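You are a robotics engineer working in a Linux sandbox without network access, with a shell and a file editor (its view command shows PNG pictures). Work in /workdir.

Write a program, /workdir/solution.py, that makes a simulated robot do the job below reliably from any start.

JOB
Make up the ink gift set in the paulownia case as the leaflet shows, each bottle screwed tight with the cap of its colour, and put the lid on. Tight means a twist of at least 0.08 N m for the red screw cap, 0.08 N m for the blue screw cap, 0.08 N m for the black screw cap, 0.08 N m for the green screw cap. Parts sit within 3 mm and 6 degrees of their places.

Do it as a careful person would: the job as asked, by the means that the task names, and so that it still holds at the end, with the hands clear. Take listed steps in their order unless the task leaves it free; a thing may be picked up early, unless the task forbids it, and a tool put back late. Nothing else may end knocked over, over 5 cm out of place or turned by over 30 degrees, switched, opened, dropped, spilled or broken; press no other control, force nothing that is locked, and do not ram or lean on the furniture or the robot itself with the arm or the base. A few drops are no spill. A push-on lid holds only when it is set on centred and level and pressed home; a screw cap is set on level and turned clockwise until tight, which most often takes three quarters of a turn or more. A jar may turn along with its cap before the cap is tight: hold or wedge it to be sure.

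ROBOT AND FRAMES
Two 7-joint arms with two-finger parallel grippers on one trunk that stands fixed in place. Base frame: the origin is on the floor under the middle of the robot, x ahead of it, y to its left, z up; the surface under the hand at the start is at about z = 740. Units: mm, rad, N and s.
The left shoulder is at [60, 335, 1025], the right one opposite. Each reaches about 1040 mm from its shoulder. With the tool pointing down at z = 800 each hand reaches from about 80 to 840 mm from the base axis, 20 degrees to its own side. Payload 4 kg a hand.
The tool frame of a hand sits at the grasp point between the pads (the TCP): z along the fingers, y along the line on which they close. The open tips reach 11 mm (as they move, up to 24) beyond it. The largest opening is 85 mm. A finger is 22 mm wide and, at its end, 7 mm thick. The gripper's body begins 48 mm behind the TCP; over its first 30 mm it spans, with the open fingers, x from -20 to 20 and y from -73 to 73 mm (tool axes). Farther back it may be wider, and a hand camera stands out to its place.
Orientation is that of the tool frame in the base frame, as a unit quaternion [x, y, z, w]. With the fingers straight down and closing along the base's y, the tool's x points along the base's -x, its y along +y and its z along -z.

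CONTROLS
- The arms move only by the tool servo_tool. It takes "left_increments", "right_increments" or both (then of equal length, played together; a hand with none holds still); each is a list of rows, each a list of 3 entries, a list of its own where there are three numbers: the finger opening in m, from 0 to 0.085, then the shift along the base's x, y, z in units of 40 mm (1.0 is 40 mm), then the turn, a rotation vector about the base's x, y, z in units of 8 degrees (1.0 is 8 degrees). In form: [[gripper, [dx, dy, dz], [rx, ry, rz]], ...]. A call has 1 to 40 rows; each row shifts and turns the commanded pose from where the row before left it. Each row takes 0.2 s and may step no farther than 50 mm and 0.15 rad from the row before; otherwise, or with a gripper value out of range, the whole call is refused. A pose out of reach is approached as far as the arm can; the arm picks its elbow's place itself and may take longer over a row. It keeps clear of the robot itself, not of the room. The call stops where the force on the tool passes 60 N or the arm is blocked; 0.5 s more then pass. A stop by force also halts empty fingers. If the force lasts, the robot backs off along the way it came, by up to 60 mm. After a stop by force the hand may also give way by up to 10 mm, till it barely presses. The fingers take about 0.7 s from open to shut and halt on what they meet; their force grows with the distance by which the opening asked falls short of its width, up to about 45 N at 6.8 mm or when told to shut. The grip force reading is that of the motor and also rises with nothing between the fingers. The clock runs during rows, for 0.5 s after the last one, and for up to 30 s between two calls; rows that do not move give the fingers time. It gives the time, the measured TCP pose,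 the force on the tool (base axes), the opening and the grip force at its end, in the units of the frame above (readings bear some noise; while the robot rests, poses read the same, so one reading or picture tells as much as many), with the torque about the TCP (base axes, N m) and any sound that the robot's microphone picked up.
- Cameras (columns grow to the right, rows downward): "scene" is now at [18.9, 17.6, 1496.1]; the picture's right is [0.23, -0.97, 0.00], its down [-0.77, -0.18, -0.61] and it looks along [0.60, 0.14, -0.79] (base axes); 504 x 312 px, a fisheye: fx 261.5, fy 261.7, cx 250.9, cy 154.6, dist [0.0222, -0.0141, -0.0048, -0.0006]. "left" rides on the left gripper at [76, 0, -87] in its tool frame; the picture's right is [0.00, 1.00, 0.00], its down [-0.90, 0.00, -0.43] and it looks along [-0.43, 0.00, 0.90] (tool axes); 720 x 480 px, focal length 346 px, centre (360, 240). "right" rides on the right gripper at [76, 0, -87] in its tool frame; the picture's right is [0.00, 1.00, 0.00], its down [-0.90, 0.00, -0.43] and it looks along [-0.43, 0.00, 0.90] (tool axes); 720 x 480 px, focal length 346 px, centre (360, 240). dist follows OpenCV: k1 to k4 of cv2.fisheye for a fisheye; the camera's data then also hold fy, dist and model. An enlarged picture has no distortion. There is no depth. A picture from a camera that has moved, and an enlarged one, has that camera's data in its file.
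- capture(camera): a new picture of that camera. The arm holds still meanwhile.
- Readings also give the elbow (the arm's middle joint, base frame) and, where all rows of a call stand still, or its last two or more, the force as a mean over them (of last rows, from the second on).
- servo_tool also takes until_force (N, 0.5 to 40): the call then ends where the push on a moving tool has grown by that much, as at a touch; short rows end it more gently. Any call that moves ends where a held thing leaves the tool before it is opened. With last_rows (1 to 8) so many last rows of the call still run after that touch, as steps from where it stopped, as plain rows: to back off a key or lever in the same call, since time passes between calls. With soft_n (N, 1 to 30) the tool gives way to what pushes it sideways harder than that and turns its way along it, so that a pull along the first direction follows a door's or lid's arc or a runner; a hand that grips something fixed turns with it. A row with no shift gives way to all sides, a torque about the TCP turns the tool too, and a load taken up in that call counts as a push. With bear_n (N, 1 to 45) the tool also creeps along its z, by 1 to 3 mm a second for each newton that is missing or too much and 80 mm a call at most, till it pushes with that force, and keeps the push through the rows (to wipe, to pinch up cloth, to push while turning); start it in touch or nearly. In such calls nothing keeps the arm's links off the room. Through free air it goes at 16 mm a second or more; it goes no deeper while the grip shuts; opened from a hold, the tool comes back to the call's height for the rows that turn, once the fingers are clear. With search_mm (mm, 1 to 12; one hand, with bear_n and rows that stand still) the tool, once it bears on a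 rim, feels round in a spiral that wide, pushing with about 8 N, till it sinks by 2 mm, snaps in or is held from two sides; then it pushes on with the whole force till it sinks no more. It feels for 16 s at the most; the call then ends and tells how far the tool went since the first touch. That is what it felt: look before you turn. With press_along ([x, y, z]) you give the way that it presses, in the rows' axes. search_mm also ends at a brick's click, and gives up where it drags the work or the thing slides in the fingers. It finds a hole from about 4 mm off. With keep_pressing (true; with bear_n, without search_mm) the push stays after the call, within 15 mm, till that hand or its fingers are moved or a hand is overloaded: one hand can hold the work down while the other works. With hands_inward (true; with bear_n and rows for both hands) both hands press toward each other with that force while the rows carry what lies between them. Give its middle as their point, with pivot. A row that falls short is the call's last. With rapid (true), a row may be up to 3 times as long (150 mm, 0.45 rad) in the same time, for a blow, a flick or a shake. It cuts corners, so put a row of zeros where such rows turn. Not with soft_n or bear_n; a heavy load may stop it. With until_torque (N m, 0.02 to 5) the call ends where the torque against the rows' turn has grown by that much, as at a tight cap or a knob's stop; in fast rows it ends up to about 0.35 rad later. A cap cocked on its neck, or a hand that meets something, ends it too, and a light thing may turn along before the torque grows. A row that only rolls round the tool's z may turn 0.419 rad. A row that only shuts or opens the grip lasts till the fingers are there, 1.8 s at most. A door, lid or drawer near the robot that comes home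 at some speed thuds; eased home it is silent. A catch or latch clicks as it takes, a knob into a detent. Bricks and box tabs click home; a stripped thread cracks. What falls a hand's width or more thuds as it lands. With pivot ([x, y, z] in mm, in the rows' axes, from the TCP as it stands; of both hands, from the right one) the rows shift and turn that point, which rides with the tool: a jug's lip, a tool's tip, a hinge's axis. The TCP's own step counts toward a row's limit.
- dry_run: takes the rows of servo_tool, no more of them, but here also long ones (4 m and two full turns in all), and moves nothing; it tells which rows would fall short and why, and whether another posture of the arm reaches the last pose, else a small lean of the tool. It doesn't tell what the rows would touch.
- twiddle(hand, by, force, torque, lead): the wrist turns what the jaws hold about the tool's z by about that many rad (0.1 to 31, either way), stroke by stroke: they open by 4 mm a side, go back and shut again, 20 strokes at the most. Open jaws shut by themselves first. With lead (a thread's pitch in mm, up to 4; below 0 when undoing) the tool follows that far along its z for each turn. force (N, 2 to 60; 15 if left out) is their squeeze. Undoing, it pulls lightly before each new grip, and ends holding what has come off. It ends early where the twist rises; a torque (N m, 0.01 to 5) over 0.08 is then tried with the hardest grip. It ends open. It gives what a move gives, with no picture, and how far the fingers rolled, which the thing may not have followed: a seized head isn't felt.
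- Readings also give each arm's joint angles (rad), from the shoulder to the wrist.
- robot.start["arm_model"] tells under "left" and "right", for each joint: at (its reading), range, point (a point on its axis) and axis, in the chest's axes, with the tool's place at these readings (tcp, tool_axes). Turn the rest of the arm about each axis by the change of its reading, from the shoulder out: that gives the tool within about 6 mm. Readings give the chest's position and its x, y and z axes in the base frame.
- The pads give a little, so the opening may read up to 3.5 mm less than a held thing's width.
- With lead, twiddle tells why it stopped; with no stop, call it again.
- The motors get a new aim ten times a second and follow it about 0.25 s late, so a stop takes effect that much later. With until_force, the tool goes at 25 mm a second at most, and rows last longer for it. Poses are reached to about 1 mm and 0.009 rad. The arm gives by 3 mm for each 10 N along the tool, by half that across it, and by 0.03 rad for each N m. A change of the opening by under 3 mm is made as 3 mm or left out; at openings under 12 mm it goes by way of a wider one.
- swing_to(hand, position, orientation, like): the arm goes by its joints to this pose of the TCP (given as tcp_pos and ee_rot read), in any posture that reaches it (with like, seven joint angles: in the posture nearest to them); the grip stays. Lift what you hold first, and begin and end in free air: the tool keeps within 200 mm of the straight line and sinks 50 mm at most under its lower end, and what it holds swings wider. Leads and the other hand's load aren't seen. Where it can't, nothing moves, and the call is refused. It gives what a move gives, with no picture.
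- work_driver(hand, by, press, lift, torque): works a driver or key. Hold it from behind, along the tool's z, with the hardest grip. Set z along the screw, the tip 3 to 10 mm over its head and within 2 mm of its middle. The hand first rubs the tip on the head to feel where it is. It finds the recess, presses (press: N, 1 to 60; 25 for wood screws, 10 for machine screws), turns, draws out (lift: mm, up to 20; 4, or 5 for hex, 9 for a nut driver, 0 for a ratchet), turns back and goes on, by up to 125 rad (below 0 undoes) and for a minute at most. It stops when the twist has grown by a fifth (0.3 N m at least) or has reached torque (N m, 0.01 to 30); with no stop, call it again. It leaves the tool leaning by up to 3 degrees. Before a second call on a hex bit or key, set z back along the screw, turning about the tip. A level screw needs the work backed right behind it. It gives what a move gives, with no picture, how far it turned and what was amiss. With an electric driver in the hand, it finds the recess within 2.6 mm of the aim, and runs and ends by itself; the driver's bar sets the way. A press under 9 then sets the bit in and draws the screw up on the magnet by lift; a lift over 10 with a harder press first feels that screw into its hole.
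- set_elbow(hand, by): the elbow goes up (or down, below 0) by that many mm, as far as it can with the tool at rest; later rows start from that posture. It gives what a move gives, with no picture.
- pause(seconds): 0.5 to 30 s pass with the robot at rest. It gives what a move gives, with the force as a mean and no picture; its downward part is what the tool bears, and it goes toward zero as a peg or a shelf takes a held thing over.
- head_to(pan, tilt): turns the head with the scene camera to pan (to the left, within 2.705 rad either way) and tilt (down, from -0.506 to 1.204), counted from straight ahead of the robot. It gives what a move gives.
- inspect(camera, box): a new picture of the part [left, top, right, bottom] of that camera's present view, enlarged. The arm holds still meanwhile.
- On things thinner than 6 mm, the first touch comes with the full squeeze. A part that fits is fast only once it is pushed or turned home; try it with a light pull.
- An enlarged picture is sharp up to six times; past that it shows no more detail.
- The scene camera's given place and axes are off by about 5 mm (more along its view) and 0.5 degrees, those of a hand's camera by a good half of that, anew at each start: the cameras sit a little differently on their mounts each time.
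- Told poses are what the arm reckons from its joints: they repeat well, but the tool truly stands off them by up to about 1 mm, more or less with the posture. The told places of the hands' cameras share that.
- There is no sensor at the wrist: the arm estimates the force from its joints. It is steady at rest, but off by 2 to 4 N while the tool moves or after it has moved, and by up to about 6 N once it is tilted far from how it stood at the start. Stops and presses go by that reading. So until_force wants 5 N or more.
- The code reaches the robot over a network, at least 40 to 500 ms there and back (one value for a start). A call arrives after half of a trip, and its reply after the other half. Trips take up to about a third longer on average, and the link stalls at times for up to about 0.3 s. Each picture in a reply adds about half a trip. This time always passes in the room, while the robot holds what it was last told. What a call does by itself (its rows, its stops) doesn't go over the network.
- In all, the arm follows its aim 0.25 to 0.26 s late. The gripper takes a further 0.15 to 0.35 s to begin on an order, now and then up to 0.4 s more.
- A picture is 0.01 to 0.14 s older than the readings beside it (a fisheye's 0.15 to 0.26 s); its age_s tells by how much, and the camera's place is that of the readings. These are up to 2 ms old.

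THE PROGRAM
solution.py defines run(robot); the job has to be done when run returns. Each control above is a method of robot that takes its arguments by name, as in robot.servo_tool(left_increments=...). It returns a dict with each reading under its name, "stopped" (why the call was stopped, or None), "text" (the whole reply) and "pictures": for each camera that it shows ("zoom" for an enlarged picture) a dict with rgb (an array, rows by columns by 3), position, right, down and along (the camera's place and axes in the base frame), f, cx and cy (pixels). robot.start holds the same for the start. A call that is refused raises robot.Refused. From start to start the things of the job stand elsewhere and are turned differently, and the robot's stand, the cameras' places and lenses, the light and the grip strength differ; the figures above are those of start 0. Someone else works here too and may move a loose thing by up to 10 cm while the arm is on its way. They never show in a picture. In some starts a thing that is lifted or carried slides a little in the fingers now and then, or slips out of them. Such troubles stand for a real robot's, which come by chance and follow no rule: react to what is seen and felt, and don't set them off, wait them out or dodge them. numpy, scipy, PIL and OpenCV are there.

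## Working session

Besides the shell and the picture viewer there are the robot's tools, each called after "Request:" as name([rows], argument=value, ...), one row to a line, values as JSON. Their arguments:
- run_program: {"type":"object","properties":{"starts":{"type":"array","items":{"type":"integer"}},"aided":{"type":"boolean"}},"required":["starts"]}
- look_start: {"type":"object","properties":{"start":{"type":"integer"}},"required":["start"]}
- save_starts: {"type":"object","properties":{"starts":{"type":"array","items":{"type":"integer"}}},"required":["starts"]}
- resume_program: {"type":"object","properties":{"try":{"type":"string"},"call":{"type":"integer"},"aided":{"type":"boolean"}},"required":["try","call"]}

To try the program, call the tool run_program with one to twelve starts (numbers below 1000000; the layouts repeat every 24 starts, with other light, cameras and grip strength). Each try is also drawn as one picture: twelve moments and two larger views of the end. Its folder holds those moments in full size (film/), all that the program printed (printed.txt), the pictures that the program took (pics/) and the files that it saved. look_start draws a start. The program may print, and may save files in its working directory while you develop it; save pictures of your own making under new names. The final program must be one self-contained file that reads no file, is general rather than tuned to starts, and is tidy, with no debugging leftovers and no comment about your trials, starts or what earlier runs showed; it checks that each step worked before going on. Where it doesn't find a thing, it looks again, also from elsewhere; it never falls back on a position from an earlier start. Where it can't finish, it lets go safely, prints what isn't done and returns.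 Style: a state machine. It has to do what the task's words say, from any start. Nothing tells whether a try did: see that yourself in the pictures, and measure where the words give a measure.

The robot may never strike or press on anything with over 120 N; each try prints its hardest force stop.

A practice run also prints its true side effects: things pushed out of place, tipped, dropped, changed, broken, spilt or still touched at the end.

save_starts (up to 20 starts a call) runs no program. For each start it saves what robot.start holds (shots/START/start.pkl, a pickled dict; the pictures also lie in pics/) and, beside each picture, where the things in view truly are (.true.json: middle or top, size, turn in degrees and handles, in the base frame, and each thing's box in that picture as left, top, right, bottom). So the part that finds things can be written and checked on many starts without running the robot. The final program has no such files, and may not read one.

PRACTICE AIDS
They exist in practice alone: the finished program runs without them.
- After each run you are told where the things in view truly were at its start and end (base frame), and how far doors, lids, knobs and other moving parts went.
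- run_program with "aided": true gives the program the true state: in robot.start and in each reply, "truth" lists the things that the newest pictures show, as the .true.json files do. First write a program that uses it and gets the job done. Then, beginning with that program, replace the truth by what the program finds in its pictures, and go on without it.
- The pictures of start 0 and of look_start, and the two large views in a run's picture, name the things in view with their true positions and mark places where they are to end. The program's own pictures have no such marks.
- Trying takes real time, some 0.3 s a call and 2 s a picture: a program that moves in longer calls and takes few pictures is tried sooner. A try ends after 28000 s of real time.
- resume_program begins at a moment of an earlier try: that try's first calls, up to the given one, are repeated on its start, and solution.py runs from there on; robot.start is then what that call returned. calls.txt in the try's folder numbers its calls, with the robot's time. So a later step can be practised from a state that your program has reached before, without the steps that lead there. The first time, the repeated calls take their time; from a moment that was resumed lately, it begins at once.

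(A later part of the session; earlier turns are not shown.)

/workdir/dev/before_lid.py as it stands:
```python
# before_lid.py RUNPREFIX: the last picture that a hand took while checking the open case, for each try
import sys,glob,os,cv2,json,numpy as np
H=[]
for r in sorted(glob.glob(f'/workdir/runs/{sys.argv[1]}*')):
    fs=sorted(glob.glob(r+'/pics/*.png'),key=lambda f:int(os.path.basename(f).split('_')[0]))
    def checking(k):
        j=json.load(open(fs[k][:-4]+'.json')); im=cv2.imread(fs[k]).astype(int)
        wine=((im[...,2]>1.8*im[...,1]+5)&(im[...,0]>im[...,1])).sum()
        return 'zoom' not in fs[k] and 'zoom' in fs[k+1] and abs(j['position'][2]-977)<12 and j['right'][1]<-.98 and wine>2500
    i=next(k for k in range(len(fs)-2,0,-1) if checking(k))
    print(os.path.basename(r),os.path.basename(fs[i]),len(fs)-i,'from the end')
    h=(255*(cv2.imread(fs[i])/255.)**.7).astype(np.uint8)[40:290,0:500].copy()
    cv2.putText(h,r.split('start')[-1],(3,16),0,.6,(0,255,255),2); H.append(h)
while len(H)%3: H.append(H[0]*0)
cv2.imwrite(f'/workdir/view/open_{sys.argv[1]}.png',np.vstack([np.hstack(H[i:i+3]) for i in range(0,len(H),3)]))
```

Request:
run_program(starts=[60,61,62,63,64,65,66,67,68,69,70,71])

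```text
start 60: the program ran to its end; ended at 2188 s after 1263 calls; force stops 0; side effects: none; picture: runs/031_start60/film.png
truly, at the start (base frame, mm): long divider middle [737.0, 438.0, 763.0], turned -87.0 degrees; short divider middle [689.0, 525.0, 763.0], turned 3.0 degrees; short divider middle [692.0, 466.0, 763.0], turned 3.0 degrees; short divider middle [694.0, 406.0, 763.0], turned 3.0 degrees; short divider middle [697.0, 346.0, 763.0], turned 3.0 degrees; square red ink bottle middle [772.0, 140.0, 765.0], turned -135.0 degrees; square blue ink bottle middle [573.0, 379.0, 765.0], turned 33.0 degrees; square black ink bottle middle [576.0, 276.0, 765.0], turned 55.0 degrees; square green ink bottle middle [546.0, 584.0, 765.0], turned -51.0 degrees; porcelain rinse cup middle [335.0, -321.0, 764.0], turned -98.0 degrees; flocked pen bed middle [566.0, -211.0, 752.0], turned -63.0 degrees; gift glass pen middle [663.0, 88.0, 757.0], turned -84.0 degrees; paulownia case lid middle [720.0, -213.0, 766.0], turned 91.0 degrees; red screw cap middle [454.0, -43.0, 748.0], turned -52.0 degrees; blue screw cap middle [806.0, -200.0, 748.0], turned 100.0 degrees; black screw cap middle [438.0, 96.0, 748.0], turned -93.0 degrees
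truly, at the end (base frame, mm): paulownia case lid middle [556.0, 101.0, 794.0], turned -90.0 degrees; green screw cap middle [538.0, 54.0, 791.0], turned -126.0 degrees
The blue cap isn't seen where it was expected.
The gift set is made up.

start 61: the program ran to its end; ended at 2014 s after 1182 calls; force stops 0; side effects: none; picture: runs/031_start61/film.png
truly, at the start (base frame, mm): long divider middle [742.0, 349.0, 763.0], turned -86.0 degrees; short divider middle [692.0, 436.0, 763.0], turned 4.0 degrees; short divider middle [696.0, 376.0, 763.0], turned 4.0 degrees; short divider middle [704.0, 256.0, 763.0], turned 4.0 degrees; square red ink bottle middle [597.0, 276.0, 765.0], turned 163.0 degrees; square blue ink bottle middle [390.0, -34.0, 765.0], turned 103.0 degrees; square black ink bottle middle [666.0, 121.0, 765.0], turned -20.0 degrees; square green ink bottle middle [418.0, 316.0, 765.0], turned 38.0 degrees; porcelain rinse cup middle [431.0, -240.0, 764.0], turned 133.0 degrees; flocked pen bed middle [449.0, -327.0, 752.0], turned 8.0 degrees; gift glass pen middle [705.0, -48.0, 757.0], turned -59.0 degrees; paulownia case lid middle [701.0, -422.0, 766.0], turned 106.0 degrees; red screw cap middle [536.0, -218.0, 748.0], turned 34.0 degrees; blue screw cap middle [463.0, 65.0, 748.0], turned -162.0 degrees; black screw cap middle [329.0, -400.0, 748.0], turned 138.0 degrees; green screw cap middle [648.0, -252.0, 748.0], turned -98.0 degrees
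truly, at the end (base frame, mm): long divider middle [557.0, 3.0, 760.0], turned -92.0 degrees; short divider middle [535.0, 77.0, 760.0], turned -2.0 degrees; short divider middle [533.0, 28.0, 760.0], turned -2.0 degrees; short divider middle [532.0, -21.0, 760.0], turned -2.0 degrees; short divider middle [530.0, -70.0, 760.0], turned -2.0 degrees; square red ink bottle middle [536.0, 101.0, 770.0], turned -94.0 degrees; square blue ink bottle middle [535.0, 52.0, 770.0], turned -92.0 degrees; square black ink bottle middle [533.0, 4.0, 770.0], turned -94.0 degrees; square green ink bottle middle [531.0, -45.0, 770.0], turned -92.0 degrees; porcelain rinse cup middle [529.0, -94.0, 769.0], turned -17.0 degrees; flocked pen bed middle [577.0, 2.0, 757.0], turned -92.0 degrees; gift glass pen middle [577.0, 2.0, 767.0], turned -92.0 degrees; paulownia case lid middle [552.0, 2.0, 794.0], turned -92.0 degrees; red screw cap middle [536.0, 101.0, 791.0], turned -119.0 degrees; blue screw cap middle [535.0, 52.0, 791.0], turned 2.0 degrees
The short divider 2 slipped out of the fingers during GRASP.
The gift set is made up.

start 62: the program ran to its end; ended at 2254 s after 1181 calls; force stops 0; side effects: none; picture: runs/031_start62/film.png
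truly, at the start (base frame, mm): long divider middle [707.0, 279.0, 763.0], turned -103.0 degrees; short divider middle [684.0, 377.0, 763.0], turned -13.0 degrees; short divider middle [671.0, 319.0, 763.0], turned -13.0 degrees; short divider middle [657.0, 260.0, 763.0], turned -13.0 degrees; short divider middle [643.0, 202.0, 763.0], turned -13.0 degrees; square red ink bottle middle [494.0, 298.0, 765.0], turned -142.0 degrees; square blue ink bottle middle [317.0, 257.0, 765.0], turned -49.0 degrees; square black ink bottle middle [522.0, 213.0, 765.0], turned -128.0 degrees; square green ink bottle middle [431.0, 65.0, 765.0], turned -62.0 degrees; porcelain rinse cup middle [480.0, -335.0, 764.0], turned 108.0 degrees; flocked pen bed middle [555.0, -419.0, 752.0], turned -84.0 degrees; gift glass pen middle [670.0, -99.0, 757.0], turned -83.0 degrees; paulownia case lid middle [684.0, -347.0, 766.0], turned -83.0 degrees; red screw cap middle [431.0, -472.0, 748.0], turned 0.0 degrees; blue screw cap middle [450.0, -154.0, 748.0], turned 122.0 degrees; black screw cap middle [789.0, -320.0, 748.0], turned -139.0 degrees
truly, at the end (base frame, mm): long divider middle [562.0, 3.0, 760.0], turned -91.0 degrees; short divider middle [539.0, 77.0, 760.0], turned -1.0 degrees; short divider middle [538.0, 28.0, 760.0], turned -2.0 degrees; short divider middle [537.0, -20.0, 760.0], turned -1.0 degrees; short divider middle [536.0, -70.0, 760.0], turned -2.0 degrees; square red ink bottle middle [540.0, 101.0, 770.0], turned -91.0 degrees; square blue ink bottle middle [539.0, 52.0, 770.0], turned -92.0 degrees; square black ink bottle middle [538.0, 4.0, 770.0], turned -93.0 degrees; square green ink bottle middle [537.0, -44.0, 770.0], turned -91.0 degrees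; flocked pen bed middle [582.0, 4.0, 757.0], turned -91.0 degrees; gift glass pen middle [583.0, 2.0, 767.0], turned -91.0 degrees; paulownia case lid middle [558.0, 3.0, 794.0], turned -91.0 degrees; red screw cap middle [540.0, 101.0, 791.0], turned -122.0 degrees; blue screw cap middle [539.0, 52.0, 791.0], turned -45.0 degrees
The gift set is made up.

start 63: the program ran to its end; ended at 2590 s after 1268 calls; force stops 0; side effects: none; picture: runs/031_start63/film.png
truly, at the start (base frame, mm): long divider middle [720.0, 259.0, 763.0], turned -81.0 degrees; short divider middle [663.0, 341.0, 763.0], turned 9.0 degrees; short divider middle [672.0, 282.0, 763.0], turned 9.0 degrees; short divider middle [681.0, 223.0, 763.0], turned 9.0 degrees; short divider middle [690.0, 163.0, 763.0], turned 9.0 degrees; square red ink bottle middle [811.0, 287.0, 765.0], turned 151.0 degrees; square blue ink bottle middle [668.0, 12.0, 765.0], turned 174.0 degrees; square black ink bottle middle [582.0, 209.0, 765.0], turned -77.0 degrees; square green ink bottle middle [448.0, 213.0, 765.0], turned 120.0 degrees; porcelain rinse cup middle [396.0, -195.0, 764.0], turned -27.0 degrees; flocked pen bed middle [603.0, -460.0, 752.0], turned 85.0 degrees; gift glass pen middle [701.0, -146.0, 757.0], turned -65.0 degrees; paulownia case lid middle [787.0, -515.0, 766.0], turned 47.0 degrees; red screw cap middle [698.0, -258.0, 748.0], turned -18.0 degrees; blue screw cap middle [497.0, -381.0, 748.0], turned -58.0 degrees; black screw cap middle [526.0, -503.0, 748.0], turned 29.0 degrees
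truly, at the end (base frame, mm): long divider middle [559.0, -99.0, 760.0], turned -91.0 degrees; short divider middle [537.0, -24.0, 760.0], turned -1.0 degrees; short divider middle [535.0, -73.0, 760.0], turned -1.0 degrees; short divider middle [534.0, -122.0, 760.0], turned -1.0 degrees; short divider middle [533.0, -172.0, 760.0], turned -1.0 degrees; square red ink bottle middle [537.0, 0.0, 770.0], turned -91.0 degrees; square blue ink bottle middle [536.0, -49.0, 770.0], turned -93.0 degrees; square black ink bottle middle [535.0, -98.0, 770.0], turned -90.0 degrees; square green ink bottle middle [534.0, -146.0, 770.0], turned -91.0 degrees; porcelain rinse cup middle [531.0, -197.0, 769.0], turned 168.0 degrees; flocked pen bed middle [579.0, -100.0, 757.0], turned -92.0 degrees; gift glass pen middle [579.0, -100.0, 767.0], turned -91.0 degrees; paulownia case lid middle [554.0, -99.0, 794.0], turned -91.0 degrees; red screw cap middle [537.0, 0.0, 791.0], turned -168.0 degrees; blue screw cap middle [536.0, -49.0, 791.0], turned 164.0 degrees; black screw cap middle [535.0, -98.0, 791.0], turned -90.0 degrees
The gift set is made up.

start 64: the program ran to its end; ended at 2182 s after 1235 calls; force stops 0; side effects: none; picture: runs/031_start64/film.png
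truly, at the start (base frame, mm): long divider middle [766.0, 251.0, 763.0], turned -88.0 degrees; short divider middle [719.0, 340.0, 763.0], turned 2.0 degrees; short divider middle [721.0, 280.0, 763.0], turned 2.0 degrees; short divider middle [723.0, 220.0, 763.0], turned 2.0 degrees; short divider middle [725.0, 160.0, 763.0], turned 2.0 degrees; square red ink bottle middle [689.0, 456.0, 765.0], turned -115.0 degrees; square blue ink bottle middle [429.0, 36.0, 765.0], turned -20.0 degrees; square black ink bottle middle [569.0, 458.0, 765.0], turned 65.0 degrees; square green ink bottle middle [474.0, 470.0, 765.0], turned -105.0 degrees; porcelain rinse cup middle [532.0, -243.0, 764.0], turned -111.0 degrees; flocked pen bed middle [612.0, -226.0, 752.0], turned -99.0 degrees; gift glass pen middle [745.0, -37.0, 757.0], turned -99.0 degrees; paulownia case lid middle [819.0, -281.0, 766.0], turned -7.0 degrees; red screw cap middle [596.0, -378.0, 748.0], turned 109.0 degrees; blue screw cap middle [493.0, 11.0, 748.0], turned 148.0 degrees; black screw cap middle [426.0, -39.0, 748.0], turned -146.0 degrees
truly, at the end (base frame, mm): paulownia case lid middle [605.0, 49.0, 794.0], turned -90.0 degrees
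The short divider 2 slipped out of the fingers during GRASP.
The blue bottle slipped out of the fingers during PRESENT.
The gift set is made up.

start 65: the program ran to its end; ended at 2392 s after 1336 calls; force stops 0; side effects: none; picture: runs/031_start65/film.png
truly, at the start (base frame, mm): long divider middle [741.0, 236.0, 763.0], turned -90.0 degrees; short divider middle [696.0, 326.0, 763.0], turned 0.0 degrees; short divider middle [696.0, 266.0, 763.0], turned 0.0 degrees; short divider middle [697.0, 206.0, 763.0], turned 0.0 degrees; short divider middle [697.0, 146.0, 763.0], turned 0.0 degrees; square red ink bottle middle [609.0, 483.0, 765.0], turned -22.0 degrees; square blue ink bottle middle [406.0, 310.0, 765.0], turned -168.0 degrees; square black ink bottle middle [543.0, 361.0, 765.0], turned 133.0 degrees; square green ink bottle middle [545.0, 214.0, 765.0], turned -69.0 degrees; porcelain rinse cup middle [740.0, -33.0, 764.0], turned 127.0 degrees; flocked pen bed middle [594.0, -339.0, 752.0], turned -91.0 degrees; gift glass pen middle [646.0, -32.0, 757.0], turned -101.0 degrees; paulownia case lid middle [704.0, -320.0, 766.0], turned 90.0 degrees; red screw cap middle [439.0, -167.0, 748.0], turned 129.0 degrees; blue screw cap middle [503.0, -300.0, 748.0], turned -20.0 degrees; black screw cap middle [386.0, -327.0, 748.0], turned 7.0 degrees
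truly, at the end (base frame, mm): long divider middle [577.0, 4.0, 760.0], turned -95.0 degrees; short divider middle [559.0, 79.0, 760.0], turned -6.0 degrees; short divider middle [555.0, 30.0, 760.0], turned -5.0 degrees; short divider middle [550.0, -18.0, 760.0], turned -5.0 degrees; short divider middle [546.0, -68.0, 760.0], turned -5.0 degrees; square red ink bottle middle [562.0, 103.0, 770.0], turned -96.0 degrees; square blue ink bottle middle [557.0, 54.0, 770.0], turned -96.0 degrees; square black ink bottle middle [553.0, 6.0, 770.0], turned -95.0 degrees; square green ink bottle middle [548.0, -42.0, 770.0], turned -95.0 degrees; flocked pen bed middle [597.0, 2.0, 757.0], turned 85.0 degrees; gift glass pen middle [597.0, 2.0, 767.0], turned -8.0 degrees; paulownia case lid middle [572.0, 3.0, 794.0], turned -95.0 degrees; red screw cap middle [562.0, 103.0, 791.0], turned -38.0 degrees; blue screw cap middle [557.0, 54.0, 791.0], turned -157.0 degrees; black screw cap middle [553.0, 6.0, 791.0], turned 51.0 degrees
The gift set is made up.

start 66: the program ran to its end; ended at 2033 s after 1219 calls; force stops 0; side effects: none; picture: runs/031_start66/film.png
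truly, at the start (base frame, mm): long divider middle [771.0, 291.0, 763.0], turned -89.0 degrees; short divider middle [724.0, 380.0, 763.0], turned 1.0 degrees; short divider middle [726.0, 320.0, 763.0], turned 1.0 degrees; short divider middle [727.0, 260.0, 763.0], turned 1.0 degrees; short divider middle [729.0, 200.0, 763.0], turned 1.0 degrees; square red ink bottle middle [619.0, 278.0, 765.0], turned -39.0 degrees; square blue ink bottle middle [425.0, 117.0, 765.0], turned 93.0 degrees; square black ink bottle middle [750.0, 522.0, 765.0], turned 42.0 degrees; square green ink bottle middle [589.0, 488.0, 765.0], turned 16.0 degrees; porcelain rinse cup middle [792.0, -89.0, 764.0], turned 114.0 degrees; flocked pen bed middle [595.0, -451.0, 752.0], turned 93.0 degrees; gift glass pen middle [726.0, 49.0, 757.0], turned -57.0 degrees; paulownia case lid middle [771.0, -310.0, 766.0], turned -85.0 degrees; red screw cap middle [458.0, -128.0, 748.0], turned 52.0 degrees; blue screw cap middle [397.0, -211.0, 748.0], turned 71.0 degrees; black screw cap middle [512.0, -46.0, 748.0], turned 166.0 degrees
truly, at the end (base frame, mm): long divider middle [609.0, 2.0, 760.0], turned -92.0 degrees; short divider middle [587.0, 76.0, 760.0], turned -2.0 degrees; short divider middle [586.0, 27.0, 760.0], turned -2.0 degrees; short divider middle [583.0, -22.0, 760.0], turned 178.0 degrees; short divider middle [581.0, -71.0, 760.0], turned -2.0 degrees; square red ink bottle middle [589.0, 100.0, 770.0], turned -92.0 degrees; square blue ink bottle middle [587.0, 52.0, 770.0], turned -94.0 degrees; square black ink bottle middle [585.0, 3.0, 770.0], turned -92.0 degrees; square green ink bottle middle [582.0, -46.0, 770.0], turned -92.0 degrees; porcelain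 rinse cup middle [580.0, -96.0, 769.0], turned -65.0 degrees; flocked pen bed middle [628.0, 1.0, 757.0], turned -92.0 degrees; gift glass pen middle [629.0, 0.0, 767.0], turned -92.0 degrees; paulownia case lid middle [604.0, 1.0, 794.0], turned -92.0 degrees; red screw cap middle [589.0, 100.0, 791.0], turned -113.0 degrees; blue screw cap middle [587.0, 52.0, 791.0], turned -97.0 degrees; black screw cap middle [585.0, 3.0, 791.0], turned 0.0 degrees
The short divider 3 slipped out of the fingers during ALIGN.
The gift set is made up.

start 67: the program ran to its end; ended at 2422 s after 1256 calls; force stops 0; side effects: none; picture: runs/031_start67/film.png
truly, at the start (base frame, mm): long divider middle [786.0, 321.0, 763.0], turned -91.0 degrees; short divider middle [743.0, 352.0, 763.0], turned -1.0 degrees; short divider middle [742.0, 292.0, 763.0], turned -1.0 degrees; short divider middle [741.0, 232.0, 763.0], turned -1.0 degrees; square red ink bottle middle [376.0, 437.0, 765.0], turned 26.0 degrees; square blue ink bottle middle [754.0, 124.0, 765.0], turned -86.0 degrees; square black ink bottle middle [555.0, 360.0, 765.0], turned 129.0 degrees; square green ink bottle middle [650.0, 238.0, 765.0], turned -13.0 degrees; porcelain rinse cup middle [545.0, -273.0, 764.0], turned 46.0 degrees; flocked pen bed middle [412.0, -168.0, 752.0], turned -96.0 degrees; gift glass pen middle [705.0, -68.0, 757.0], turned -102.0 degrees; paulownia case lid middle [747.0, -386.0, 766.0], turned -156.0 degrees; red screw cap middle [435.0, -336.0, 748.0], turned -52.0 degrees; blue screw cap middle [771.0, -119.0, 748.0], turned -16.0 degrees; black screw cap middle [669.0, -240.0, 748.0], turned 178.0 degrees; green screw cap middle [740.0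, -199.0, 748.0], turned 92.0 degrees
truly, at the end (base frame, mm): long divider middle [627.0, 1.0, 760.0], turned -92.0 degrees; short divider middle [604.0, 75.0, 760.0], turned -2.0 degrees; short divider middle [603.0, 26.0, 760.0], turned -2.0 degrees; short divider middle [601.0, -23.0, 760.0], turned -2.0 degrees; short divider middle [599.0, -72.0, 760.0], turned -2.0 degrees; square red ink bottle middle [605.0, 99.0, 770.0], turned -92.0 degrees; square blue ink bottle middle [603.0, 50.0, 770.0], turned -92.0 degrees; square black ink bottle middle [602.0, 2.0, 770.0], turned -93.0 degrees; square green ink bottle middle [601.0, -46.0, 770.0], turned -92.0 degrees; flocked pen bed middle [646.0, 0.0, 757.0], turned -92.0 degrees; gift glass pen middle [646.0, -1.0, 767.0], turned -92.0 degrees; paulownia case lid middle [621.0, 0.0, 794.0], turned -92.0 degrees; red screw cap middle [605.0, 99.0, 791.0], turned 172.0 degrees; blue screw cap middle [603.0, 50.0, 791.0], turned 162.0 degrees
The short divider 2 slipped out of the fingers during PRESENT.
The green bottle isn't seen where it was expected.
The case isn't seen where it stood.
The gift set is made up.

start 68: the program ran to its end; ended at 2043 s after 1206 calls; force stops 0; side effects: none; picture: runs/031_start68/film.png
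truly, at the start (base frame, mm): long divider middle [674.0, 340.0, 763.0], turned -82.0 degrees; short divider middle [618.0, 423.0, 763.0], turned 8.0 degrees; short divider middle [626.0, 364.0, 763.0], turned 8.0 degrees; short divider middle [634.0, 304.0, 763.0], turned 8.0 degrees; short divider middle [642.0, 245.0, 763.0], turned 8.0 degrees; square red ink bottle middle [780.0, 260.0, 765.0], turned -25.0 degrees; square blue ink bottle middle [448.0, 169.0, 765.0], turned -29.0 degrees; square black ink bottle middle [731.0, 120.0, 765.0], turned 87.0 degrees; square green ink bottle middle [433.0, 332.0, 765.0], turned 106.0 degrees; porcelain rinse cup middle [423.0, -181.0, 764.0], turned 103.0 degrees; flocked pen bed middle [524.0, -310.0, 752.0], turned -80.0 degrees; gift glass pen middle [692.0, 5.0, 757.0], turned -120.0 degrees; paulownia case lid middle [674.0, -287.0, 766.0], turned 90.0 degrees; red screw cap middle [436.0, 41.0, 748.0], turned 144.0 degrees; blue screw cap middle [441.0, -22.0, 748.0], turned 5.0 degrees; black screw cap middle [398.0, -84.0, 748.0], turned 17.0 degrees
truly, at the end (base frame, mm): long divider middle [564.0, 2.0, 760.0], turned -91.0 degrees; short divider middle [540.0, 75.0, 760.0], turned -1.0 degrees; short divider middle [539.0, 26.0, 760.0], turned -1.0 degrees; short divider middle [539.0, -22.0, 760.0], turned 0.0 degrees; short divider middle [538.0, -72.0, 760.0], turned 0.0 degrees; square red ink bottle middle [541.0, 99.0, 770.0], turned -91.0 degrees; square blue ink bottle middle [540.0, 50.0, 770.0], turned -92.0 degrees; square black ink bottle middle [539.0, 2.0, 770.0], turned -91.0 degrees; square green ink bottle middle [539.0, -46.0, 770.0], turned -90.0 degrees; porcelain rinse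 cup middle [537.0, -96.0, 769.0], turned -62.0 degrees; flocked pen bed middle [584.0, 2.0, 757.0], turned -91.0 degrees; gift glass pen middle [584.0, 0.0, 767.0], turned -90.0 degrees; paulownia case lid middle [559.0, 1.0, 794.0], turned -91.0 degrees; red screw cap middle [541.0, 99.0, 791.0], turned -37.0 degrees; blue screw cap middle [540.0, 50.0, 791.0], turned -176.0 degrees; divider holder middle [644.0, 334.0, 749.0], turned -83.0 degrees
The gift set is made up.

start 69: the program ran to its end; ended at 1848 s after 1172 calls; force stops 0; side effects: none; picture: runs/031_start69/film.png
truly, at the start (base frame, mm): long divider middle [709.0, 285.0, 763.0], turned -83.0 degrees; short divider middle [654.0, 369.0, 763.0], turned 7.0 degrees; short divider middle [661.0, 309.0, 763.0], turned 7.0 degrees; short divider middle [668.0, 250.0, 763.0], turned 7.0 degrees; short divider middle [676.0, 190.0, 763.0], turned 7.0 degrees; square red ink bottle middle [451.0, -105.0, 765.0], turned -16.0 degrees; square blue ink bottle middle [324.0, 306.0, 765.0], turned 35.0 degrees; square black ink bottle middle [434.0, 40.0, 765.0], turned 122.0 degrees; square green ink bottle middle [353.0, 121.0, 765.0], turned 170.0 degrees; porcelain rinse cup middle [277.0, -279.0, 764.0], turned 116.0 degrees; flocked pen bed middle [586.0, -353.0, 752.0], turned -84.0 degrees; gift glass pen middle [709.0, 2.0, 757.0], turned -80.0 degrees; paulownia case lid middle [688.0, -290.0, 766.0], turned -90.0 degrees; red screw cap middle [487.0, -352.0, 748.0], turned 12.0 degrees; blue screw cap middle [342.0, -185.0, 748.0], turned 116.0 degrees; black screw cap middle [469.0, -402.0, 748.0], turned 93.0 degrees
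truly, at the end (base frame, mm): long divider middle [565.0, 1.0, 760.0], turned -90.0 degrees; short divider middle [540.0, 75.0, 760.0], turned 0.0 degrees; short divider middle [540.0, 26.0, 760.0], turned 0.0 degrees; short divider middle [540.0, -23.0, 760.0], turned 0.0 degrees; short divider middle [540.0, -72.0, 760.0], turned 0.0 degrees; square red ink bottle middle [541.0, 99.0, 770.0], turned -90.0 degrees; square blue ink bottle middle [541.0, 50.0, 770.0], turned -90.0 degrees; square black ink bottle middle [541.0, 2.0, 770.0], turned -89.0 degrees; square green ink bottle middle [541.0, -47.0, 770.0], turned -90.0 degrees; flocked pen bed middle [585.0, 1.0, 757.0], turned -90.0 degrees; gift glass pen middle [585.0, 1.0, 767.0], turned -90.0 degrees; paulownia case lid middle [561.0, 1.0, 794.0], turned -90.0 degrees; red screw cap middle [541.0, 99.0, 791.0], turned -108.0 degrees; blue screw cap middle [541.0, 50.0, 791.0], turned -49.0 degrees
The gift set is made up.

start 70: the program ran to its end; ended at 2188 s after 1226 calls; force stops 0; side effects: none; picture: runs/031_start70/film.png
truly, at the start (base frame, mm): long divider middle [802.0, 197.0, 763.0], turned -91.0 degrees; short divider middle [760.0, 288.0, 763.0], turned -1.0 degrees; short divider middle [759.0, 228.0, 763.0], turned -1.0 degrees; short divider middle [758.0, 168.0, 763.0], turned -1.0 degrees; short divider middle [757.0, 108.0, 763.0], turned -1.0 degrees; square red ink bottle middle [537.0, 275.0, 765.0], turned -106.0 degrees; square blue ink bottle middle [676.0, 448.0, 765.0], turned -85.0 degrees; square black ink bottle middle [434.0, 77.0, 765.0], turned 111.0 degrees; square green ink bottle middle [440.0, 253.0, 765.0], turned -82.0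 degrees; porcelain rinse cup middle [662.0, -184.0, 764.0], turned -55.0 degrees; flocked pen bed middle [552.0, -280.0, 752.0], turned -94.0 degrees; gift glass pen middle [700.0, -42.0, 757.0], turned -107.0 degrees; paulownia case lid middle [798.0, -396.0, 766.0], turned -106.0 degrees; red screw cap middle [474.0, -351.0, 748.0], turned -175.0 degrees; blue screw cap middle [444.0, -221.0, 748.0], turned 131.0 degrees; black screw cap middle [622.0, -461.0, 748.0], turned -112.0 degrees
truly, at the end (base frame, mm): long divider middle [613.0, 4.0, 760.0], turned -90.0 degrees; short divider middle [588.0, 78.0, 760.0], turned 0.0 degrees; short divider middle [588.0, 29.0, 760.0], turned 0.0 degrees; short divider middle [588.0, -20.0, 760.0], turned 0.0 degrees; short divider middle [587.0, -69.0, 760.0], turned 0.0 degrees; square red ink bottle middle [588.0, 103.0, 770.0], turned -90.0 degrees; square blue ink bottle middle [589.0, 54.0, 770.0], turned -91.0 degrees; square black ink bottle middle [588.0, 4.0, 770.0], turned -90.0 degrees; square green ink bottle middle [588.0, -44.0, 770.0], turned -90.0 degrees; porcelain rinse cup middle [588.0, -94.0, 769.0], turned 155.0 degrees; flocked pen bed middle [633.0, 5.0, 757.0], turned -90.0 degrees; gift glass pen middle [632.0, 5.0, 767.0], turned -90.0 degrees; paulownia case lid middle [607.0, 3.0, 794.0], turned -90.0 degrees; red screw cap middle [588.0, 103.0, 791.0], turned 50.0 degrees; blue screw cap middle [589.0, 54.0, 791.0], turned -23.0 degrees; black screw cap middle [588.0, 4.0, 791.0], turned 155.0 degrees
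The black cap slipped out of the fingers during STAGE.
The gift set is made up.

start 71: the program ran to its end; ended at 2282 s after 1163 calls; force stops 0; side effects: none; picture: runs/031_start71/film.png
truly, at the start (base frame, mm): long divider middle [708.0, 314.0, 763.0], turned -115.0 degrees; short divider middle [706.0, 414.0, 763.0], turned -25.0 degrees; short divider middle [681.0, 360.0, 763.0], turned -25.0 degrees; short divider middle [655.0, 305.0, 763.0], turned -25.0 degrees; short divider middle [630.0, 251.0, 763.0], turned -25.0 degrees; square red ink bottle middle [484.0, 208.0, 765.0], turned 151.0 degrees; square blue ink bottle middle [478.0, -65.0, 765.0], turned 144.0 degrees; square black ink bottle middle [441.0, 358.0, 765.0], turned -119.0 degrees; square green ink bottle middle [455.0, 105.0, 765.0], turned 143.0 degrees; porcelain rinse cup middle [794.0, -80.0, 764.0], turned 32.0 degrees; flocked pen bed middle [633.0, -457.0, 752.0], turned -73.0 degrees; gift glass pen middle [707.0, 35.0, 757.0], turned -98.0 degrees; paulownia case lid middle [756.0, -360.0, 766.0], turned -91.0 degrees; red screw cap middle [702.0, -142.0, 748.0], turned 170.0 degrees; blue screw cap middle [409.0, -89.0, 748.0], turned -130.0 degrees; black screw cap middle [536.0, -218.0, 748.0], turned -91.0 degrees
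truly, at the end (base frame, mm): long divider middle [621.0, -49.0, 760.0], turned -92.0 degrees; short divider middle [599.0, 26.0, 760.0], turned -2.0 degrees; short divider middle [598.0, -23.0, 760.0], turned -2.0 degrees; short divider middle [596.0, -72.0, 760.0], turned -2.0 degrees; short divider middle [594.0, -122.0, 760.0], turned -2.0 degrees; square red ink bottle middle [600.0, 50.0, 770.0], turned -92.0 degrees; square blue ink bottle middle [598.0, 2.0, 770.0], turned -91.0 degrees; square black ink bottle middle [597.0, -48.0, 770.0], turned -94.0 degrees; square green ink bottle middle [595.0, -96.0, 770.0], turned -92.0 degrees; flocked pen bed middle [641.0, -49.0, 757.0], turned -92.0 degrees; gift glass pen middle [641.0, -50.0, 767.0], turned -92.0 degrees; paulownia case lid middle [616.0, -49.0, 794.0], turned -92.0 degrees; red screw cap middle [600.0, 50.0, 791.0], turned 3.0 degrees; blue screw cap middle [598.0, 2.0, 791.0], turned 50.0 degrees; black screw cap middle [597.0, -48.0, 791.0], turned 87.0 degrees; green screw cap middle [595.0, -96.0, 791.0], turned -160.0 degrees
The green bottle isn't seen where it was expected.
The gift set is made up.
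```

```bash
cd /workdir && python3 dev/before_lid.py 031; cat src/40_scene.py
```

```text
031_start60 1274_right.png 14 from the end
031_start61 1194_right.png 14 from the end
031_start62 1196_right.png 14 from the end
031_start63 1240_right.png 20 from the end
031_start64 1226_right.png 16 from the end
031_start65 1348_right.png 14 from the end
031_start66 1227_left.png 14 from the end
031_start67 947_left.png 60 from the end
031_start68 1216_right.png 14 from the end
031_start69 1184_right.png 14 from the end
031_start70 1226_right.png 16 from the end
031_start71 1181_right.png 14 from the end
# ---------------------------------------------------------------- the scene

def level_slack(shift, degrees):
    """The slack of a thing that stands on its foot."""
    return slack((shift, shift, 0.8), (0.1, 0.1, degrees))


class Scene:
    """What is known of the things on the table."""

    def __init__(self):
        self.case = Thing("case", CASE, PALE)
        self.rack = Thing("divider rack", RACK, ("beech", *WALNUT))
        self.rest = Thing("pen rest", REST, WALNUT)
        self.leaflet = Thing("leaflet", LEAFLET, PALE)
        self.parts = parts_in_order()
        self.things = [self.case, self.rack, self.rest, self.leaflet, *self.parts]
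        self.of_kind(PEN)[0].stand = self.rest

    def known(self, *left_out):
        return [thing for thing in self.things if thing.pose is not None and thing not in left_out]

    def others(self, *left_out):
        """The things that may be in the way. Packed short dividers count as part of the case."""
        return [thing for thing in self.known(*left_out) if not (thing.packed and thing.kind is SHORT_DIVIDER)]

    def solids(self, *left_out):
        return [(thing.shape, thing.pose) for thing in self.others(*left_out)]

    def of_kind(self, *kinds):
        return [thing for kind in kinds for thing in self.things if thing.kind is kind]

    def move_case(self, pose):
        """Notes where the case now stands, with all that is packed in it."""
        self.case.pose = upright(*pose[:2, 3], TABLE, yaw_of(pose))
        for part in self.packed():
            part.pose = self.case.pose @ part.place

    def packed(self):
        return [part for part in self.parts if part.packed]

    def pack(self, part):
        part.packed = True
        self.case.kind = Kind(case_shape(sum(short.packed for short in self.of_kind(SHORT_DIVIDER))))
        self.case.colours = tuple({*self.case.colours, *part.colours})
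        self.move_case(self.case.pose)

    def alike(self, thing):
        """The other things that have any of this one's colours, as solids."""
        return [(other.shape, other.pose) for other in self.known(thing) if {*other.colours} & {*thing.colours}]

    def candidates(self, thing, maps):
        """Places where the colours and the outline suggest the thing, as (view, merit, pose)."""
        return [(table_map.view, merit, pose) for table_map in maps for merit, pose
                in table_map.search(thing.shape.hull(), thing.colours, thing.kind.yaws(), self.alike(thing))[:3]]

    def locate(self, thing, maps):
        """Looks for a thing that stands on the table. Notes where, and tells whether it is there."""
        play = level_slack(9, 3 * thing.kind.sides)
        finds = []
        for view, merit, rough in self.candidates(thing, maps):
            for yaw in np.arange(0, 90, 22.5 if thing.kind is BOTTLE else 90) * DEG:
                pose, share = fit(thing.shape, rough @ upright(0, 0, 0, yaw), [view], play,
                                  others=self.solids(thing))
                finds.append((merit * share ** 3, merit, share, pose))
        trace("locate", thing, sorted(finds, key=lambda find: -find[0]))
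        finds = [find for find in finds if find[1] * find[2] > 0.12 and find[2] > 0.48]
        if finds:
            thing.pose = max(finds, key=lambda find: find[0])[3]
        return bool(finds)

    def locate_case(self, maps):
        """Looks for the case after it was moved, with all that is packed in it."""
        former = self.case.pose
        for part in self.packed():
            part.pose = None
        found = self.locate(self.case, maps)
        self.move_case(min((self.case.pose, self.case.pose @ HALF_TURN),
                           key=lambda pose: abs(yaw_of(inverse(former) @ pose))))
        return found

    def spot(self, thing, maps):
        """Looks anywhere for a patch that could be the thing, however it lies."""
        finds = Silhouette(thing, maps, self.known(thing)).best_poses(self.case.position, 650)
        trace("note", "spot", *[float(merit) for merit, _ in finds], *[pose for _, pose in finds[:1]])
        if finds:
            thing.pose = finds[0][1]
        return bool(finds)

    def examine(self, thing, maps):
        """Finds how a thing lies, near where it is expected, from views of it from several sides."""
        shape, others, views = thing.shape, self.solids(thing), [table_map.view for table_map in maps]
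        silhouette, finds = Silhouette(thing, maps, self.known(thing)), []
        play = slack(4, np.minimum(4 / silhouette.levers / DEG, 12))
        rough = silhouette.best_poses(thing.position, 220)
        for _, pose in rough[:1]:
            rough += silhouette.best_poses(carry(pose, shape.middle()), 40)
        for merit, pose in rough:
            if thing.kind is PEN:
                pose, share = tell_nib(views, pose), merit
            else:
                for _ in range(2):
                    pose, share = fit(shape, pose, views, play, pose @ frame(shape.middle()), others)
            weight = weight_of(shape, pose, share, views, others)
            trace("examine", thing, views, pose, share, weight, others, merit)
            finds.append((merit + weight / 80, share, pose))
        _, share, pose = max(finds, key=lambda find: find[0], default=(0, 0, None))
        if share > 0.45:
            thing.pose = pose @ UPSIDE_DOWN if thing.kind in DIVIDERS and pose[2, 2] < 0 else pose
        return share > 0.45

    def refine(self, thing, view, play, guess=None):
        """Measures a thing anew near where it is expected. Tells whether it is there."""
        guess = thing.pose if guess is None else guess
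        if thing.kind is PEN:
            (pose, share), least = glint_fit(view, guess, play * (0, 1, 0, 0, 0, 1)), 0.04
        else:
            pose, share = fit(thing.shape, guess, [view], play, frame(carry(guess, thing.shape.middle())),
                              self.solids(thing))
            least = 0.6 if tilt_of(guess) < FALLEN else 0.45
        trace("refine", thing, view, guess, pose, share, self.solids(thing))
        if share > least:
            thing.pose = pose
        return share > least

    def survey(self, maps):
        """Finds what stands on the table, the large things first. Gives those that it found."""
        found = [thing for thing in self.of_kind(LID, RACK, BED, REST)
                 if not thing.packed and self.locate(thing, maps)]
        if self.rack in found:
            found += self.fill_rack([table_map.view for table_map in maps])
        if self.leaflet.pose is None:
            self.find_leaflet(maps)
        return found + [thing for thing in self.of_kind(BOTTLE, CUP, CAP)
                        if not thing.packed and self.locate(thing, maps)]

    def find_leaflet(self, maps):
        """It stands behind the case; elsewhere the floor along the table's edges looks like its foot."""
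        foot = dataclasses.replace(self.leaflet, kind=LEAFLET_FOOT)
        finds = [find for find in self.candidates(foot, maps)
                 if norm(find[2][:3, 3] - self.case.position - (350, 0, 0)) < 400]
        if finds:
            pose = max(finds, key=lambda find: find[1])[2]
            self.leaflet.pose = pose if pose[0, 1] > 0 else pose @ HALF_TURN

    def orient(self, thing, views):
        """Settles which way round a nearly symmetric thing stands."""
        others, fits = self.solids(thing), []
        for turn in (np.eye(4), HALF_TURN):
            pose, share = fit(thing.shape, thing.pose @ turn, views, level_slack(1.5, 1), others=others)
            fits.append((pose, weight_of(thing.shape, pose, share, views, others)))
        trace("orient", thing, fits)
        thing.pose = max(fits, key=lambda result: result[1])[0]

    def fill_rack(self, views):
        """Notes the dividers that stand in the slots of the rack, and gives them."""
        slots = [frame((0, 30, 8)), *(upright(x, -14, 8, 90 * DEG) for x in (-90, -30, 30, 90))]
        waiting = [(part, slot) for part, slot in zip(self.of_kind(*DIVIDERS), slots) if not part.packed]

        def share(part, pose):
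            return fit(part.shape, pose, views, level_slack(3, 1), others=[(RACK.shape, self.rack.pose)])[1]

        self.rack.pose = max((self.rack.pose, self.rack.pose @ HALF_TURN),
                             key=lambda rack: sum(share(part, rack @ slot) for part, slot in waiting))
        for part, slot in waiting:
            part.pose = self.rack.pose @ slot
        trace("note", "slots", *[float(share(part, part.pose)) for part, _ in waiting])
        return [part for part, _ in waiting]
```

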